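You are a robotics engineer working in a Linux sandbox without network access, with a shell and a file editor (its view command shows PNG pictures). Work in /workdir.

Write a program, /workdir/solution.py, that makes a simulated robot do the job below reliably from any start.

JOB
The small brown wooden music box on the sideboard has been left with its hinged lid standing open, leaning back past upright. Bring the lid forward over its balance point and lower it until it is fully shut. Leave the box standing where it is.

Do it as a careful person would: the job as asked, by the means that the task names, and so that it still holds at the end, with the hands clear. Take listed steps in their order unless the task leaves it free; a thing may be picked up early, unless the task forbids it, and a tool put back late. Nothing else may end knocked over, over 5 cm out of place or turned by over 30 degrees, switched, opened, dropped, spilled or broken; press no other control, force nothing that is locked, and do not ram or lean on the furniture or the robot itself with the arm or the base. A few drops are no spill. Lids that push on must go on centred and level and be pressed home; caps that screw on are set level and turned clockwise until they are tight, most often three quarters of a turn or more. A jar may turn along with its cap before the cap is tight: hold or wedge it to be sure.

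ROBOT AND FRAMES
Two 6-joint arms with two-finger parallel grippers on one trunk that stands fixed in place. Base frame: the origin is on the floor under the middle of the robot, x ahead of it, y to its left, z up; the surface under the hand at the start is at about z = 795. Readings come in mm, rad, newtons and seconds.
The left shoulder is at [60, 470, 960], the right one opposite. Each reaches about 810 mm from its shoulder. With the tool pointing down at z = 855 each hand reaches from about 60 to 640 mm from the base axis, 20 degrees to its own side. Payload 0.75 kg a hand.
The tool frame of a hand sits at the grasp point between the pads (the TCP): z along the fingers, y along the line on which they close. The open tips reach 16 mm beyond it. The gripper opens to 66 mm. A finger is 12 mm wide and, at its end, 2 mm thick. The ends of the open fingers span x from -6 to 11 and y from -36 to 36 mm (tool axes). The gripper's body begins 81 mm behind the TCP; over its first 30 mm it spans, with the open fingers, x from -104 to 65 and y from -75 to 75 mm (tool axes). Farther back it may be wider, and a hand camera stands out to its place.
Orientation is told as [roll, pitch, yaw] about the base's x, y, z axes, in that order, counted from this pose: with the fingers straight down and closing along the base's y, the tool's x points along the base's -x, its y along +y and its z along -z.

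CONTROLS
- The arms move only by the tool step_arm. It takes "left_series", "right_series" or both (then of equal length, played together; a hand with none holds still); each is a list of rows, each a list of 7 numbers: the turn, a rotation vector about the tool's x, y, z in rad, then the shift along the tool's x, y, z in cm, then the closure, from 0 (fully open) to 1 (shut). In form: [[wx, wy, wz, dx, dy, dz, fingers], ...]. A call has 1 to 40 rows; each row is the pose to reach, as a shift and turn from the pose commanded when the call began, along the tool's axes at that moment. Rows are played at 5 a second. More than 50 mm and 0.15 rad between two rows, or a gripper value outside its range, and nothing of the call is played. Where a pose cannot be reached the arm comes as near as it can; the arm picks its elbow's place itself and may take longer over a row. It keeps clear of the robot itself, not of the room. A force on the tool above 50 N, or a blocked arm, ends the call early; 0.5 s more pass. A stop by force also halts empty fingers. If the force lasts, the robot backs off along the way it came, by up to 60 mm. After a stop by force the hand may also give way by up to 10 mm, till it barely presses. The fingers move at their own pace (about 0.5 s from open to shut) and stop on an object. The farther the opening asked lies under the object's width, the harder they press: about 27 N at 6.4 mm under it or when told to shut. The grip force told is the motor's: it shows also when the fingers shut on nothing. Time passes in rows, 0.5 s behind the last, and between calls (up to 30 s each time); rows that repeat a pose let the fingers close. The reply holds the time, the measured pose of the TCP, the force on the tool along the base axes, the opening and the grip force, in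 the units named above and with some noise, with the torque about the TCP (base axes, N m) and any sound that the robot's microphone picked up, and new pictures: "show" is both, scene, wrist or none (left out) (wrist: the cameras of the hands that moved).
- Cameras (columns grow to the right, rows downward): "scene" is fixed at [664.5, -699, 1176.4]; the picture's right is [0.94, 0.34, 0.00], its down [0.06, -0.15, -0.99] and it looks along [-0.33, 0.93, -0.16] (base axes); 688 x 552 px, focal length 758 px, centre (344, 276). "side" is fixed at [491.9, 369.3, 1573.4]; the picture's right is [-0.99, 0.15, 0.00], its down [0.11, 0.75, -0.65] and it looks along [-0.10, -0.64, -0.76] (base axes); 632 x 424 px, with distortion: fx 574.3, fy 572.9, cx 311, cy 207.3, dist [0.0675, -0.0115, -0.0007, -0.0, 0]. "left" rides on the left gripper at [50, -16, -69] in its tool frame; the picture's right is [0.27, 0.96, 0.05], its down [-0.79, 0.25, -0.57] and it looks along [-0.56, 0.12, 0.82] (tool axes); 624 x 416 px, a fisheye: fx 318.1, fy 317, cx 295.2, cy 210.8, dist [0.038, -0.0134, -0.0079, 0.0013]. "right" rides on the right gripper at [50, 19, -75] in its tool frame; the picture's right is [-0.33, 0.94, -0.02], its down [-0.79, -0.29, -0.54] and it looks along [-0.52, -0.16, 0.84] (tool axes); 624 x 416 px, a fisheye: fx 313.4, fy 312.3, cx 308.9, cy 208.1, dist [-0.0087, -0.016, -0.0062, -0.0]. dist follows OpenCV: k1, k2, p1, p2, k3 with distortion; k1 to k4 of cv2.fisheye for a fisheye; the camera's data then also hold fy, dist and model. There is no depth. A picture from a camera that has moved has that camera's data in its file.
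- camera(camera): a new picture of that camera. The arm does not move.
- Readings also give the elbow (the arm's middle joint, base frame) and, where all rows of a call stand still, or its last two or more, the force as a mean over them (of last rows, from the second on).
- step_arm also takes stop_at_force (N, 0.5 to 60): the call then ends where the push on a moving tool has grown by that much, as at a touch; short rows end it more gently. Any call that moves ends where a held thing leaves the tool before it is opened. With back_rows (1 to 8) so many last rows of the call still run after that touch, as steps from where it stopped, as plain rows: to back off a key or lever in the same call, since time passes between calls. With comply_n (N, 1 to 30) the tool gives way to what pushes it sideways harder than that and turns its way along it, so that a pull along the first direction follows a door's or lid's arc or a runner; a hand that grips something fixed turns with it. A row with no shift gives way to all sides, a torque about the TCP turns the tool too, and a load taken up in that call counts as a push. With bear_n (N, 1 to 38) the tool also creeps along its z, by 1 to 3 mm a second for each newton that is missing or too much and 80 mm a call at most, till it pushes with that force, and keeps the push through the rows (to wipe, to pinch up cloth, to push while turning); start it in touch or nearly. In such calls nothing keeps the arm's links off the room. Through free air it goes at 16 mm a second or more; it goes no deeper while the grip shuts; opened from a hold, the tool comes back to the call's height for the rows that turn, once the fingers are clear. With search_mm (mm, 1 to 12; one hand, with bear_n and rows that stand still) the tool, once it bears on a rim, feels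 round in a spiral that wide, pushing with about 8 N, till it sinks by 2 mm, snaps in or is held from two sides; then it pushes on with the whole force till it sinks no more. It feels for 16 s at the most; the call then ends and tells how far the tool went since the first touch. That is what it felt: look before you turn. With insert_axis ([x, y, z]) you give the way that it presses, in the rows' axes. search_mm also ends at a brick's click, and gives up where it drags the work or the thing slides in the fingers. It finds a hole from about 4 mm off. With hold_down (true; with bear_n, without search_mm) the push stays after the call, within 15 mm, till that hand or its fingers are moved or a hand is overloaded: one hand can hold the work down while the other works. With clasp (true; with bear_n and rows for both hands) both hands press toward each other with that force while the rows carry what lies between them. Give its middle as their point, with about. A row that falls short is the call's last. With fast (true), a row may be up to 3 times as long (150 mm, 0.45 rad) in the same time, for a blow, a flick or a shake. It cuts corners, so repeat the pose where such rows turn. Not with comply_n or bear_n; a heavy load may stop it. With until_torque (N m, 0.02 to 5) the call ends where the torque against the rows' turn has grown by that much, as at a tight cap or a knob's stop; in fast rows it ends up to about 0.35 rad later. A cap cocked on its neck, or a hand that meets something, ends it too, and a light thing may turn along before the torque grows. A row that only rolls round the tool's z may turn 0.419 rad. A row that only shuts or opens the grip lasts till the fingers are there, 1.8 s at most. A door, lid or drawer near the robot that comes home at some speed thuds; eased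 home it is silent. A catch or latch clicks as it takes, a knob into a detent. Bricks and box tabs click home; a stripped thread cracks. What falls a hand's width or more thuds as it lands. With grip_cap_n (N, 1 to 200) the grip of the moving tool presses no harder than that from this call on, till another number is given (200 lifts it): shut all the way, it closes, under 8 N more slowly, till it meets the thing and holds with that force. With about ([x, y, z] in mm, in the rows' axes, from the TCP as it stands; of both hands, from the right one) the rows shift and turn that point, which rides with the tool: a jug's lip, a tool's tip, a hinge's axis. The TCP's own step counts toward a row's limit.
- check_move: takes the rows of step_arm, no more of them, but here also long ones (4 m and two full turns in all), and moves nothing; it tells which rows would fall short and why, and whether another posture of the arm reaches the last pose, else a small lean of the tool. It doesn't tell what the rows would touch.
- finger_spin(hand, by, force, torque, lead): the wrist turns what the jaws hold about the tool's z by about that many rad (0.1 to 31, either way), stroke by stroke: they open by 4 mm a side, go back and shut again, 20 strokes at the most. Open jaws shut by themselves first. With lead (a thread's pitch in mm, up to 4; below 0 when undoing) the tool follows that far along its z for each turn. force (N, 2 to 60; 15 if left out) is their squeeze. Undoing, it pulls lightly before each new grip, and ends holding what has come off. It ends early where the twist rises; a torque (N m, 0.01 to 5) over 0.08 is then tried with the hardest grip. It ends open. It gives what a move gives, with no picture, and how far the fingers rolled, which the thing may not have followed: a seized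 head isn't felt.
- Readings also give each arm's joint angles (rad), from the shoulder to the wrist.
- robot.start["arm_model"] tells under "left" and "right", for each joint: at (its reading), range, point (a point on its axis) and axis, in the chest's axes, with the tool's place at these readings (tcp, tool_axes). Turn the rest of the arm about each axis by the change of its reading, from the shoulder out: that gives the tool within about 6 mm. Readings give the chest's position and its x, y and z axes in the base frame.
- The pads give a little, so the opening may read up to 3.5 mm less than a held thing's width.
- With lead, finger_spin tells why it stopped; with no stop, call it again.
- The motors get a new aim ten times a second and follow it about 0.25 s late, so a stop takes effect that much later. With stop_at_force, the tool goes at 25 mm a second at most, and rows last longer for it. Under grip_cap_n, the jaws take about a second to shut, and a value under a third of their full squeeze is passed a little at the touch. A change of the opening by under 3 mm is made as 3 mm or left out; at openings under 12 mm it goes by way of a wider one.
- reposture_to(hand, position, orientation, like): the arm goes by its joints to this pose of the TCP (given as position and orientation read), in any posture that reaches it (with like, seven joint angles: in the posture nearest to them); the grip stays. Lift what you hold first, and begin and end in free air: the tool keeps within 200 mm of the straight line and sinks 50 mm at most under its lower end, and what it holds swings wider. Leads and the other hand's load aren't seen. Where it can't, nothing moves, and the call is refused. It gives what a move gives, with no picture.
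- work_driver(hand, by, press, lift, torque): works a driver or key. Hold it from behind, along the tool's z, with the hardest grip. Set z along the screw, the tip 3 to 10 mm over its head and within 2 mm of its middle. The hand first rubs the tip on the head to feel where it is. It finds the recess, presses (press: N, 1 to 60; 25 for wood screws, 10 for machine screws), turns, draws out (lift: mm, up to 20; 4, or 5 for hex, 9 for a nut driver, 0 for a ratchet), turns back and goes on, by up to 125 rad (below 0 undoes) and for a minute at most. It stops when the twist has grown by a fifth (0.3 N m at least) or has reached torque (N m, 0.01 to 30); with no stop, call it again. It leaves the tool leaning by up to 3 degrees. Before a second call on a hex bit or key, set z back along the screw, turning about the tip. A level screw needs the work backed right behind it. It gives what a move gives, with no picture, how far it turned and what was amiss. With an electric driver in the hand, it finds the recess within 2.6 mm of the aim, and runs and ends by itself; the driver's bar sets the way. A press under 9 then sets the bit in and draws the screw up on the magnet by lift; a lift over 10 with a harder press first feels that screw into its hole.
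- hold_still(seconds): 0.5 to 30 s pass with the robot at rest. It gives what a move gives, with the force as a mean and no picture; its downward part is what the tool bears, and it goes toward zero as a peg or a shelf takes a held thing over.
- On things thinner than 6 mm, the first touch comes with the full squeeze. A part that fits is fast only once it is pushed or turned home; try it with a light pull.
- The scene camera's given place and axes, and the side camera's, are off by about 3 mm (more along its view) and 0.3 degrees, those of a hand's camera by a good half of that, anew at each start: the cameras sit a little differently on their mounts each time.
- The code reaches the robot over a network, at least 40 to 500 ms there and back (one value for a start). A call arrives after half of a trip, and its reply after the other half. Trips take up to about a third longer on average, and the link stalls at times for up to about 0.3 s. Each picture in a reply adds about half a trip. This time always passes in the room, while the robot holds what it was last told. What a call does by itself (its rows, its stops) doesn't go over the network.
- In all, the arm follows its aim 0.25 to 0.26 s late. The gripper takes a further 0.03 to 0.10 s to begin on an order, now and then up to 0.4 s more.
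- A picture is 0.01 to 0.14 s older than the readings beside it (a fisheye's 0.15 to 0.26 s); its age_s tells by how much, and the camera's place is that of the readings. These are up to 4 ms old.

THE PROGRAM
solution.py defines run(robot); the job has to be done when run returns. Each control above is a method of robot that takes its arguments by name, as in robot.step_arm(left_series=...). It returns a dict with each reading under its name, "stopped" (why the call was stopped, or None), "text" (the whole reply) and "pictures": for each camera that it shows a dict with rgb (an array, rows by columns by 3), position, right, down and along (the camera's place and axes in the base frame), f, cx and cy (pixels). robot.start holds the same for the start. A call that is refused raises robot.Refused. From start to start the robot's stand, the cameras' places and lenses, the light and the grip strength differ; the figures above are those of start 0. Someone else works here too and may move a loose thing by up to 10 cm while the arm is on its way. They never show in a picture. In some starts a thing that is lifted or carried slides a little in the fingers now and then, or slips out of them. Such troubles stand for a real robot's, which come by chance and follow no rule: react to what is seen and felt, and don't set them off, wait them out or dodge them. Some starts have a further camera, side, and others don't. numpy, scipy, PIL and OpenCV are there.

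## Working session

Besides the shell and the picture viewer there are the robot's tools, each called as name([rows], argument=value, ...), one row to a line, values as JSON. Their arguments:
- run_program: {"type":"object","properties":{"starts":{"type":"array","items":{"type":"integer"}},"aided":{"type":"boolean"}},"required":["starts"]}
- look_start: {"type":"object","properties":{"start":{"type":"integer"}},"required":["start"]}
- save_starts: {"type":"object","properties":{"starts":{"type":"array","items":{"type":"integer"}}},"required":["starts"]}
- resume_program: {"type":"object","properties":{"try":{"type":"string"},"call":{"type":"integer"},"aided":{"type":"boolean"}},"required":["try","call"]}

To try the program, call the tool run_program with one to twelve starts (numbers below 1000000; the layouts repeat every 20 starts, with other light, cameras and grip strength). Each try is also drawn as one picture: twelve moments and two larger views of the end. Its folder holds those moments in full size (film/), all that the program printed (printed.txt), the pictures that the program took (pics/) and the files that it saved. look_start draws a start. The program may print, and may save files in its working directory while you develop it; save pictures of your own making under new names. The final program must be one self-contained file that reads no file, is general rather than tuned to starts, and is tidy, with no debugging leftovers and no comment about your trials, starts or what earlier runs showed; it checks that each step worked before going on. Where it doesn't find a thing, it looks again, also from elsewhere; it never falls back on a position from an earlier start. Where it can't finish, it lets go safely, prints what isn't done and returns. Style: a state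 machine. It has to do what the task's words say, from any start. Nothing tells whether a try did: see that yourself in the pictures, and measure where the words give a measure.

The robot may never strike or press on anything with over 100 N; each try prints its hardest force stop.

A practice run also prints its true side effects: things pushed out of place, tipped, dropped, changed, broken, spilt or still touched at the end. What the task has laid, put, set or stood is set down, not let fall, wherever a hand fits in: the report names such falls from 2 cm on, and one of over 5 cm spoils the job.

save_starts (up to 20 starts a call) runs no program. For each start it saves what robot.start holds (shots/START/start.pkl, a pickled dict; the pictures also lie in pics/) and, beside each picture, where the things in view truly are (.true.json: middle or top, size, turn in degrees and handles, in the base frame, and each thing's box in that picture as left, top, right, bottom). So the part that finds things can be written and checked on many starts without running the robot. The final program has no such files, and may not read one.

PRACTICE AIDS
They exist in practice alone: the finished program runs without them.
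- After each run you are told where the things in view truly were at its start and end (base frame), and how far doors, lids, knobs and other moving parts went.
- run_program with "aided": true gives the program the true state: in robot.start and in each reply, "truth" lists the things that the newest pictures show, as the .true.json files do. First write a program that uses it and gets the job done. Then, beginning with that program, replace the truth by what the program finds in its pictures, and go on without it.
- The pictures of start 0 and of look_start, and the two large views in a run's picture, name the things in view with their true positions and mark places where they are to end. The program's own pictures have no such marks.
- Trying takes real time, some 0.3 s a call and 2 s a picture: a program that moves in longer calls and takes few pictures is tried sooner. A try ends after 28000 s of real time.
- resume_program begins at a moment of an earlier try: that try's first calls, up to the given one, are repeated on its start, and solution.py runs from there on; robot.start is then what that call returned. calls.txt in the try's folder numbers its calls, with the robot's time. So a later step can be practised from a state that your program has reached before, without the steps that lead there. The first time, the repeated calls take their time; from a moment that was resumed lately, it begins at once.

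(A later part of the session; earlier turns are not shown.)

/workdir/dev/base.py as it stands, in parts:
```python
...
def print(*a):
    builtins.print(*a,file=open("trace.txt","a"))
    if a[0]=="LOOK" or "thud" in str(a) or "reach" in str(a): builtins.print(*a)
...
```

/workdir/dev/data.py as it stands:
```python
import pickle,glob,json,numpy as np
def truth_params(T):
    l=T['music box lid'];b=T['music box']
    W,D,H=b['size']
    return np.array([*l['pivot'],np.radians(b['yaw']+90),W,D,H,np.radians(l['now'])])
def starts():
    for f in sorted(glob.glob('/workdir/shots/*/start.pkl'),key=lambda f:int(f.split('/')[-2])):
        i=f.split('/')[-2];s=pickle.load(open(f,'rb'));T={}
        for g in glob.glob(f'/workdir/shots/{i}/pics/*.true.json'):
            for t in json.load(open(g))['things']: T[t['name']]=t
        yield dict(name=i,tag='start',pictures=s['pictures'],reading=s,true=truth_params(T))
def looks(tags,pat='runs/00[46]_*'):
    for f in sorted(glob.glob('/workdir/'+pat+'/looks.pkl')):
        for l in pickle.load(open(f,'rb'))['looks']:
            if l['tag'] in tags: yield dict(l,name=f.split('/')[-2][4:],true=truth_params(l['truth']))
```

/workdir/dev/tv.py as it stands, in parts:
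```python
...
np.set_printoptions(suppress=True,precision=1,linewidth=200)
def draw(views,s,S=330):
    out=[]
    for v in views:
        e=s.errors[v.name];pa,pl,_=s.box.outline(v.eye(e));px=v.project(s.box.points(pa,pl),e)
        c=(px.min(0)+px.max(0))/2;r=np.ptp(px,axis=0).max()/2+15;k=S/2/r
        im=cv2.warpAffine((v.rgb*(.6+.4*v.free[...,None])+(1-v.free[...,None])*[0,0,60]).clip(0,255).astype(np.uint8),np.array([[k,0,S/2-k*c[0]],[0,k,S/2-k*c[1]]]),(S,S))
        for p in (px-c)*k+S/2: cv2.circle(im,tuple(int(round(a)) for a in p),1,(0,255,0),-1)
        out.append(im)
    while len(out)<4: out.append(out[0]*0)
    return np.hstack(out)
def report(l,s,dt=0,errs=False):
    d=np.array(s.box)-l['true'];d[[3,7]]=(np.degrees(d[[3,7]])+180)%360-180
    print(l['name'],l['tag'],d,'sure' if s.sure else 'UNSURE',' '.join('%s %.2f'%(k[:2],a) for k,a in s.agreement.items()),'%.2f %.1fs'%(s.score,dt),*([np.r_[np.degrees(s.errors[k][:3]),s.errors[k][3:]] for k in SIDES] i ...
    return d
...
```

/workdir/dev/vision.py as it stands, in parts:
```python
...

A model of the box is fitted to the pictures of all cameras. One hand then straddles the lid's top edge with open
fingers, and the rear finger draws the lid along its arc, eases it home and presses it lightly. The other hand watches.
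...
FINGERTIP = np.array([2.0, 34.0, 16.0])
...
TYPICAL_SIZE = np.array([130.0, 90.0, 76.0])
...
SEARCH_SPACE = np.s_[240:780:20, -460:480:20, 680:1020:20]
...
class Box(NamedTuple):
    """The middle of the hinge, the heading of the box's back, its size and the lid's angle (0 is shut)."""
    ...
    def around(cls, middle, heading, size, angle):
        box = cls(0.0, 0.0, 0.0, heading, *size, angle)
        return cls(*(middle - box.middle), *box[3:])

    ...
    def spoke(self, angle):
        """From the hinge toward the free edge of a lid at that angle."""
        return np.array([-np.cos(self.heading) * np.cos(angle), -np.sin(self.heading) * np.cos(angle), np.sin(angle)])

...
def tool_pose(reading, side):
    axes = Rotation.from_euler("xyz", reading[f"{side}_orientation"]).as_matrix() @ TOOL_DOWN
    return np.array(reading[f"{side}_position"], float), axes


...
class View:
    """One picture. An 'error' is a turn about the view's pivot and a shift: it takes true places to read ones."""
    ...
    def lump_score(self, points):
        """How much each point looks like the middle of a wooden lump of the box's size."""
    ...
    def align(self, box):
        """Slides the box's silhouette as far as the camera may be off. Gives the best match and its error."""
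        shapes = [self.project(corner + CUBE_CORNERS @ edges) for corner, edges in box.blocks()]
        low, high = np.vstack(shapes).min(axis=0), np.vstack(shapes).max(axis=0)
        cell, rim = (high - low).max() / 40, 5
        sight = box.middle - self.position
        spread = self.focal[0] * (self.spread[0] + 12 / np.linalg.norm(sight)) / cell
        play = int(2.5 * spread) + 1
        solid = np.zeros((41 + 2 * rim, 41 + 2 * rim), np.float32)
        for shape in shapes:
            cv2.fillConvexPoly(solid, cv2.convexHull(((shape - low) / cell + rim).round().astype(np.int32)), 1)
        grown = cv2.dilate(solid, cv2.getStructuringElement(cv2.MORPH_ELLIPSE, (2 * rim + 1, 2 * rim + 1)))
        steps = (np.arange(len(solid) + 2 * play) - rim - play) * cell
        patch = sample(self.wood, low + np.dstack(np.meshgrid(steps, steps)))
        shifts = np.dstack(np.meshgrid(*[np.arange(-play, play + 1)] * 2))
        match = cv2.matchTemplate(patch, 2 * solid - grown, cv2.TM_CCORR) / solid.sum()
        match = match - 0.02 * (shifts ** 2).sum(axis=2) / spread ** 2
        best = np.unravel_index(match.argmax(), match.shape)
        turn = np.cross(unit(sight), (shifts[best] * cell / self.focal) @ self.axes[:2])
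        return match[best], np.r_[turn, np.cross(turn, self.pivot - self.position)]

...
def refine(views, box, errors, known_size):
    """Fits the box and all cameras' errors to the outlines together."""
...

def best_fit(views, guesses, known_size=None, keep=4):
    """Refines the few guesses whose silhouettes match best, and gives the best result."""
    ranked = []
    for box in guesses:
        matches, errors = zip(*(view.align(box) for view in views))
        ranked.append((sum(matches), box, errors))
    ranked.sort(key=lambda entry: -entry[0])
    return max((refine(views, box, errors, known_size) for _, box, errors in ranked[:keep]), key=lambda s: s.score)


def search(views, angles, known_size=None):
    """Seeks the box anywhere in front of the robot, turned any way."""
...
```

```bash
cd /workdir; python3 - <<'E'
s=open('dev/vision.py').read()
a=s.index("def best_fit")
s=s[:a]+'''def fit(views, guesses, known_size):
    """Refines the guess whose silhouette matches best."""
    aligned = [(box, *zip(*(view.align(box) for view in views))) for box in guesses]
    box, _, errors = max(aligned, key=lambda entry: sum(entry[1]))
    return refine(views, box, errors, known_size)


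def guesses_anywhere(views, size, angle):
    """Boxes at the likeliest places in front of the robot, turned every way, in groups of like heading."""
    grid = np.moveaxis(np.mgrid[SEARCH_SPACE], 0, -1).astype(float)
    lumps = sum(view.lump_score(grid.reshape(-1, 3)) for view in views).reshape(grid.shape[:3])
    peaks = lumps == ndimage.maximum_filter(lumps, 5)
    middles = grid[peaks][np.argsort(-lumps[peaks])[:5]]
    return [[Box.around(middle, heading, size, angle) for middle, heading in product(middles, headings)]
            for headings in np.radians(np.arange(-180, 180, 15)).reshape(-1, 2)]


def locate(views, groups, known_size=None):
    """Fits each group of guesses, fits the best results afresh, and gives the best of all."""
    sightings = sorted((fit(views, guesses, known_size) for guesses in groups), key=lambda s: -s.score)
    sightings += [fit(views, [sighting.box], known_size) for sighting in sightings[:3]]
    return max(sightings, key=lambda s: s.score)
'''
s=s.replace("(self.spread[0] + 12 / np","(self.spread[0] + 20 / np")
open('dev/vision.py','w').write(s)
s=open('dev/tv.py').read()
s=s.replace("def draw","def search(views,angles,size=None): return locate(views,guesses_anywhere(views,TYPICAL_SIZE if size is None else size,angles[0]),size)\ndef draw")
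open('dev/tv.py','w').write(s)
E
cat > dev/tseq.py <<'E'
import sys;sys.path.insert(0,'dev')
from tv import *
drop=sys.argv[1:];ims={'hover':[],'hook':[],'lifted':[],'end':[]}
for l in looks(['survey','hover','hook','press','lifted','end']):
    t=time.time();views=[View(c,p,l['reading']) for c,p in l['pictures'].items() if c not in drop];side=l['side']
    if l['tag']=='survey': s0=s=search(views,[np.radians(96)]);print();S={}
    elif l['tag']=='press':
        p,R=tool_pose(l['reading'],side);o=[]
        for k,s in S.items():
            e=s.errors[side];tip=R@(FINGERTIP*[1,1 if side=='left' else -1,1])
            tip=p-e[3:]+cv2.Rodrigues(e[:3])[0].T@tip-s.box.hinge
            o.append((k,np.array([tip@s.box.spoke(0)-s.box.lid_length,tip@s.box.axis,tip[2]-8])))
        print('      tip at press',*[f'{k} {v}' for k,v in o]);continue
    elif l['tag'] in('hover','hook'): s=locate(views,[[s0.box]],s0.box.size)
    else: s=locate(views,[[s0.box._replace(angle=a)] for a in np.radians([0,12,30,60,90])],s0.box.size)
    S[l['tag']]=s
    report(l,s,time.time()-t)
    if l['tag'] in ims: ims[l['tag']].append(draw(views,s,245))
for k,im in ims.items():
    im=(im+[im[0]*0]*16)[:16];cv2.imwrite(f'/tmp/m_{k}{len(drop)}.png',np.hstack([np.vstack(im[:8]),np.vstack(im[8:])])[...,::-1])
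E
export OMP_NUM_THREADS=1 OPENBLAS_NUM_THREADS=1; python3 dev/tseq.py > /tmp/b.txt & python3 dev/tv.py start | awk '{print}' > /tmp/a.txt; wait; cat /tmp/b.txt; tail -1 /tmp/a.txt; grep -c UNSURE /tmp/a.txt
```

```text
start17 survey [ 3.   0.2  1.9  0.8 -1.3 -0.3 -1.4 -0. ] sure sc 0.77 ri 0.75 le 0.88 si 0.77 3.13 2.4s
start17 hover [ 2.9 -1.7  5.   0.8 -1.5 -0.7 -1.5  0.3] sure sc 0.71 ri 0.37 le 0.88 si 0.78 2.71 0.4s
start17 hook [ 2.4 -3.   4.6  1.  -1.4 -0.8 -1.2  0.3] sure sc 0.67 ri 0.48 le 0.83 si 0.77 2.72 0.4s
      tip at press survey [-31.4 -45.7  16.6] hover [-27.9 -38.2   4.9] hook [-28.7 -33.3   4.2]
start17 end [ 1.4  0.5 -0.8  0.3 -1.   0.3 -0.7  0.8] sure sc 0.75 ri 0.31 le 0.60 si 0.91 2.53 1.1s

start27 survey [ 0.8 -3.  -3.9  0.  -1.9 -0.6 -1.7 -0.4] sure sc 0.55 ri 0.81 le 0.91 si 0.89 3.14 2.3s
start27 hover [-2.2 -4.4 -6.3  0.  -4.1 -1.6 -2.4 -0.7] sure sc 0.47 ri 0.42 le 0.91 si 0.65 2.41 0.4s
start27 hook [-1.  -4.5 -1.5  0.8 -3.6 -2.9 -2.5 -0.5] sure sc 0.46 ri 0.47 le 0.83 si 0.66 2.39 0.4s
      tip at press survey [-26.9 -32.8   8.7] hover [-30.1 -27.4  14.9] hook [-29.1 -28.8   7.7]
start27 end [-1.1  0.9 -4.1 -0.1 -3.3 -0.3 -1.8  0.4] sure sc 0.63 ri 0.26 le 0.78 si 0.85 2.47 1.0s

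start38 survey [ 1.7 -8.3 -4.6  0.5 -2.6  0.1 -2.9 -0.8] sure sc 0.54 ri 0.82 le 0.61 si 0.82 2.71 2.3s
start38 hover [ 4.1 -5.7 -9.6  0.4 -2.7  0.5 -3.2 -0.5] sure sc 0.55 ri 0.81 le 0.48 si 0.72 2.42 0.4s
start38 hook [ 3.  -5.1 -3.   0.3 -1.9  0.5 -3.1 -0.5] sure sc 0.55 ri 0.72 le 0.28 si 0.53 2.04 0.4s
      tip at press survey [-41.8  48.4   9.5] hover [-27.3  55.5  30.7] hook [-36.1  46.9   8. ]
start38 end [ 3.  -7.7  0.6  0.2 -4.4  0.4 -2.8  0.4] sure sc 0.44 ri 0.45 le 0.49 si 0.94 2.29 1.1s

start9 survey [ 1.1  8.6 -7.6 -0.1 -1.2  0.6  1.  -0.1] sure sc 0.50 ri 0.72 le 0.83 si 0.88 2.84 2.3s
start9 hover [-0.8  2.7 -5.4 -0.2 -0.9  1.   0.6 -0.1] sure sc 0.51 ri 0.42 le 0.84 si 0.80 2.46 0.4s
start9 hook [ 2.8  4.4 -4.4 -0.1 -1.7  0.8  0.8 -0.1] sure sc 0.49 ri 0.36 le 0.80 si 0.80 2.36 0.4s
      tip at press survey [-38.  -45.9  21.3] hover [-38.7 -28.7   8.9] hook [-33.3 -38.8  10.7]
start9 end [ 2.5  1.9 -4.5 -0.1 -2.1  0.5  1.3  0.6] sure sc 0.44 ri 0.63 le 0.83 si 0.89 2.72 1.1s

start120 survey [-0.3 -1.2 -0.9  0.7 -2.1 -0.3 -0.6  0.1] sure sc 0.85 ri 0.79 le 0.88 si 0.80 3.29 2.4s
start120 hover [ 0.8 -0.2  0.7  0.9 -2.2 -0.5 -0.9  0.1] sure sc 0.85 ri 0.58 le 0.88 si 0.65 2.94 0.4s
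start120 hook [ 0.8 -0.   0.2  0.8 -2.3 -0.3 -0.8 -0.2] sure sc 0.83 ri 0.40 le 0.85 si 0.69 2.75 0.4s
      tip at press survey [-36.2 -37.3   9.1] hover [-34.3 -40.8   4.4] hook [-35.6 -40.5   5.9]
start120 lifted [-1.4 -1.1  1.3  0.4 -2.9 -0.  -0.7  0.9] sure sc 0.80 ri 0.72 le 0.86 si 0.78 3.14 1.1s
start120 end [-1.7 -1.9 -0.5  0.3 -2.5 -0.2 -0.3  1.1] sure sc 0.80 ri 0.71 le 0.87 si 0.78 3.14 1.1s

start121 survey [-1.4 -0.8 -3.3  0.1 -2.2 -0.4 -2.5 -0.3] sure sc 0.74 ri 0.80 le 0.85 si 0.92 3.26 2.4s
start121 hover [-3.  -0.9 -0.7  0.2 -2.2 -0.5 -2.7 -0.2] sure sc 0.74 ri 0.32 le 0.86 si 0.92 2.81 0.4s
start121 hook [-2.3  3.7 -0.4  0.9 -2.3  0.1 -2.6 -1.7] sure sc 0.37 ri 0.55 le 0.82 si 0.89 2.59 0.4s
      tip at press survey [-35.4 -43.1  17.4] hover [-41.7 -41.5   7. ] hook [-40.6 -45.9  10.7]
start121 lifted [-2.7  0.8  2.8  0.3 -2.2 -0.1 -2.   0.4] sure sc 0.67 ri 0.31 le 0.54 si 0.76 2.25 1.2s
start121 end [-1.9 -1.   0.2  0.3 -1.6 -0.4 -2.   0.6] sure sc 0.67 ri 0.24 le 0.54 si 0.76 2.19 1.1s

start122 survey [ 0.2  0.3 -0.2 -0.1 -1.8  0.6 -1.1 -0.2] sure sc 0.64 ri 0.90 le 0.91 si 0.92 3.35 2.4s
start122 hover [-3.4  0.6 -1.5 -0.3 -1.6  0.8 -1.3 -0.3] sure sc 0.65 ri 0.44 le 0.91 si 0.88 2.85 0.4s
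start122 hook [-2.1  1.   1.1 -0.1 -2.1  0.6 -1.4  0.3] sure sc 0.57 ri 0.47 le 0.81 si 0.82 2.66 0.4s
      tip at press survey [-29.9 -43.6   5.5] hover [-39.9 -33.3   6.9] hook [-36.4 -40.1   0.7]
start122 lifted [-1.2  2.   0.  -0.4 -2.2  1.2 -0.9  0.4] sure sc 0.54 ri 0.44 le 0.90 si 0.90 2.74 1.1s
start122 end [ 0.2 -0.7 -1.7 -0.1 -1.3  0.2 -0.2  0.3] sure sc 0.54 ri 0.65 le 0.99 si 0.90 3.04 1.2s

start124 survey [ -0.    2.1 -10.   -0.5  -1.7  -0.8  -6.2   0.8] sure sc 0.69 ri 0.66 le 0.81 si 0.67 2.78 2.4s
start124 hover [  0.6   3.1 -10.9  -0.6  -2.5  -0.3  -6.7   0.8] sure sc 0.69 ri 0.55 le 0.83 si 0.66 2.68 0.4s
start124 hook [ 1.4  1.4 -8.4 -0.4 -2.  -0.7 -6.3  0.9] sure sc 0.59 ri 0.43 le 0.73 si 0.64 2.37 0.4s
      tip at press survey [-39.1 -35.6  17.7] hover [-37.8 -41.5  16.9] hook [-34.3 -39.5  13.5]
start124 lifted [ 3.8  3.2 -4.2 -0.5 -1.6 -0.6 -5.4  2.7] sure sc 0.64 ri 0.25 le 0.38 si 0.58 1.81 1.1s
start124 end [ 4.9  1.2 -8.6 -0.6 -1.5 -1.  -5.6  3.2] sure sc 0.64 ri 0.18 le 0.40 si 0.57 1.72 1.1s

start125 survey [ 0.5  1.9 -2.8  0.3 -2.5 -0.7 -1.9 -0.9] sure sc 0.58 ri 0.82 le 0.79 si 0.83 2.97 2.3s
start125 hover [-1.4  1.7 -1.3  0.4 -3.4 -0.7 -2.3 -0.5] sure sc 0.55 ri 0.81 le 0.41 si 0.54 2.25 0.4s
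start125 hook [ 1.   1.9 -1.9  0.5 -4.3 -0.6 -2.5 -0.4] sure sc 0.58 ri 0.71 le 0.34 si 0.33 1.92 0.4s
      tip at press survey [-41.8  38.8  13.9] hover [-43.1  32.2   4.8] hook [-38.7  35.3   9.4]
start125 lifted [ 2.4  0.6  5.   0.3 -2.6 -1.1 -2.1  0.2] sure sc 0.55 ri 0.55 le 0.32 si 0.96 2.37 1.0s
start125 end [ 3.4  2.6  4.6  0.3 -2.5 -1.2 -1.9  0.4] sure sc 0.57 ri 0.57 le 0.64 si 0.97 2.74 1.0s

start126 survey [-8.1  0.9 -5.4 -0.6 -2.8 -2.3 -2.4  0.6] sure sc 0.88 ri 0.86 le 0.93 si 0.74 3.35 2.4s
start126 hover [-9.4  1.8 -1.7 -0.5 -2.8 -2.7 -2.2  1.2] sure sc 0.89 ri 0.42 le 0.92 si 0.75 2.92 0.4s
start126 hook [-5.1  2.5  1.4 -0.6 -2.8 -2.6 -2.1  1.2] sure sc 0.83 ri 0.34 le 0.88 si 0.73 2.74 0.4s
      tip at press survey [-43.8 -31.8  15.7] hover [-47.1 -32.9   7.4] hook [-42.6 -44.8   2.8]
start126 lifted [-2.   6.5 -5.2 -0.3 -1.1 -1.2 -0.8  0.5] sure sc 0.90 ri 0.48 le 0.88 si 0.91 3.10 1.1s
start126 end [-1.8  1.2  1.6 -0.1 -1.9 -1.4 -1.6  0.9] sure sc 0.91 ri 0.93 le 0.93 si 0.89 3.64 1.1s

start128 survey [ 3.   0.2 -1.4  0.3 -0.4 -0.2 -1.8  0.4] sure sc 0.71 ri 0.87 le 0.78 si 0.78 3.09 2.5s
start128 hover [ 1.2 -0.6 -1.7  0.4 -0.5 -0.1 -1.9  0.5] sure sc 0.71 ri 0.87 le 0.45 si 0.78 2.74 0.4s
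start128 hook [ 3.8 -0.5 -1.8  0.5 -0.8 -0.3 -1.7  0.6] sure sc 0.58 ri 0.77 le 0.27 si 0.72 2.31 0.4s
      tip at press survey [-38.4  39.7   6.3] hover [-43.6  36.4   6.8] hook [-37.2  42.9   9.1]
start128 lifted [ 2.1 -3.1 -4.   0.6 -1.2  0.2 -1.3  0.9] sure sc 0.66 ri 0.77 le 0.44 si 0.79 2.62 1.1s
start128 end [ 2.6 -2.   0.6  0.6 -1.6 -0.3 -1.4  0.9] sure sc 0.67 ri 0.89 le 0.96 si 0.79 3.27 1.1s

start131 survey [-5.1 -4.3 -4.9  0.  -1.5 -1.3 -4.   0.4] sure sc 0.78 ri 0.91 le 0.87 si 0.81 3.31 2.4s
start131 hover [-1.8 -2.5  1.5  0.1 -2.1 -1.9 -4.4  0.8] sure sc 0.78 ri 0.89 le 0.42 si 0.77 2.81 0.4s
start131 hook [-1.1 -1.2  0.1  0.5 -2.3 -1.6 -4.2  0.9] sure sc 0.72 ri 0.88 le 0.31 si 0.60 2.45 0.4s
      tip at press survey [-44.9  30.6  14.1] hover [-35.3  34.4   2.2] hook [-34.2  33.3   7.4]
start131 lifted [-2.4 -5.7 -0.8 -0.5 -1.2 -0.1 -2.8  1.5] sure sc 0.82 ri 0.98 le 0.30 si 0.94 3.00 1.1s
start131 end [-4.2 -5.   0.5 -0.4 -1.2 -0.1 -2.6  1.4] sure sc 0.82 ri 0.98 le 0.97 si 0.99 3.72 1.1s

start132 survey [ 1.5 -0.9  2.4  0.6 -1.9 -0.9 -1.3 -0.7] sure sc 0.87 ri 0.79 le 0.92 si 0.91 3.40 2.4s
start132 hover [ 1.3 -1.5  2.1  0.7 -1.7 -1.  -1.3 -0.5] sure sc 0.87 ri 0.50 le 0.93 si 0.81 3.04 0.4s
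start132 hook [-0.  -1.7  2.6  0.6 -1.9 -1.  -1.4 -0.7] sure sc 0.83 ri 0.41 le 0.91 si 0.78 2.86 0.4s
      tip at press survey [-35.3 -42.4  -1.1] hover [-34.  -39.9   1.8] hook [-35.5 -36.4  -0.7]
start132 lifted [-0.3 -0.6  4.2  0.3 -2.4 -0.4 -1.2  0.1] sure sc 0.74 ri 0.65 le 0.77 si 0.90 3.01 1.1s
start132 end [ 0.3 -0.5  4.2  0.4 -2.3 -0.4 -1.2  0.2] sure sc 0.76 ri 0.91 le 0.80 si 0.89 3.31 1.1s

start134 survey [ 0.9  2.3 -4.5 -0.2 -3.2  1.5 -0.7 -0.3] sure sc 0.68 ri 0.72 le 0.74 si 0.71 2.81 2.4s
start134 hover [-2.8 -3.6  2.  -0.1 -3.8  1.1 -1.2  0.1] sure sc 0.68 ri 0.18 le 0.73 si 0.54 2.06 0.4s
start134 hook [-2.4 -2.7 -3.9 -0.5 -3.7  1.9 -0.8 -0.7] sure sc 0.58 ri 0.56 le 0.78 si 0.40 2.26 0.4s
      tip at press survey [-35.2 -45.3  16.5] hover [-41.2 -22.   -1.2] hook [-42.6 -23.9  10.7]
start134 lifted [ 0.1 -3.3  1.8 -0.2 -4.5  1.1 -0.6 -0.3] sure sc 0.62 ri 0.42 le 0.49 si 0.82 2.31 1.1s
start134 end [ 1.5 -3.3 -2.4 -0.6 -4.5  1.5 -0.4 -0.3] sure sc 0.61 ri 0.18 le 0.50 si 0.83 2.09 1.1s

start136 survey [-1.1 -5.  -4.9  0.3 -2.1 -1.2  0.6  0.7] sure sc 0.48 ri 0.71 le 0.66 si 0.80 2.60 2.3s
start136 hover [-2.4 -3.  -3.4  0.2 -2.1 -1.3  0.6  0.9] sure sc 0.47 ri 0.72 le 0.35 si 0.80 2.30 0.4s
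start136 hook [-0.8 -3.8 -4.6  0.4 -2.  -1.4  0.4  0.9] sure sc 0.37 ri 0.66 le 0.37 si 0.74 2.11 0.4s
      tip at press survey [-38.6  42.9  13.2] hover [-37.4  36.1   6.7] hook [-34.6  42.6  11. ]
start136 lifted [ 4.9 -0.5 -4.4  0.  -2.8  0.3  0.6 -0.5] sure sc 0.46 ri 0.65 le 0.63 si 0.80 2.40 1.1s
start136 end [-0.6 -2.1  1.4  0.3 -2.6 -1.1  0.3  0.2] sure sc 0.43 ri 0.65 le 0.75 si 0.80 2.61 1.1s

start139 survey [-4.2 -0.7  0.1 -0.3 -2.1 -1.6 -0.5  0.2] sure sc 0.82 ri 0.87 le 0.85 si 0.78 3.30 2.2s
start139 hover [-2.9 -1.9 -2.2 -0.4 -1.8 -2.1 -0.3  0.2] sure sc 0.82 ri 0.44 le 0.85 si 0.79 2.86 0.4s
start139 hook [-2.6 -1.3  2.7 -0.3 -2.4 -2.1 -0.5  0.3] sure sc 0.69 ri 0.50 le 0.76 si 0.64 2.57 0.4s
      tip at press survey [-40.1 -32.6   1.3] hover [-35.5 -36.   14. ] hook [-34.  -35.5  -2.4]
start139 lifted [ 2.3  1.3 -3.5  0.3 -1.9 -0.9 -0.5  0.1] sure sc 0.78 ri 0.54 le 0.95 si 0.87 3.06 1.1s
start139 end [-2.6  1.2  2.7  0.4 -2.3 -1.1 -0.7  0. ] sure sc 0.78 ri 0.95 le 0.91 si 0.88 3.51 1.1s
rms [14.1  6.9  7.4 28.4  3.5  2.5  3.9  1.4] mean [-2.7 -1.7  0.2 -4.5 -2.4 -0.9 -1.6  0.2]
3
```

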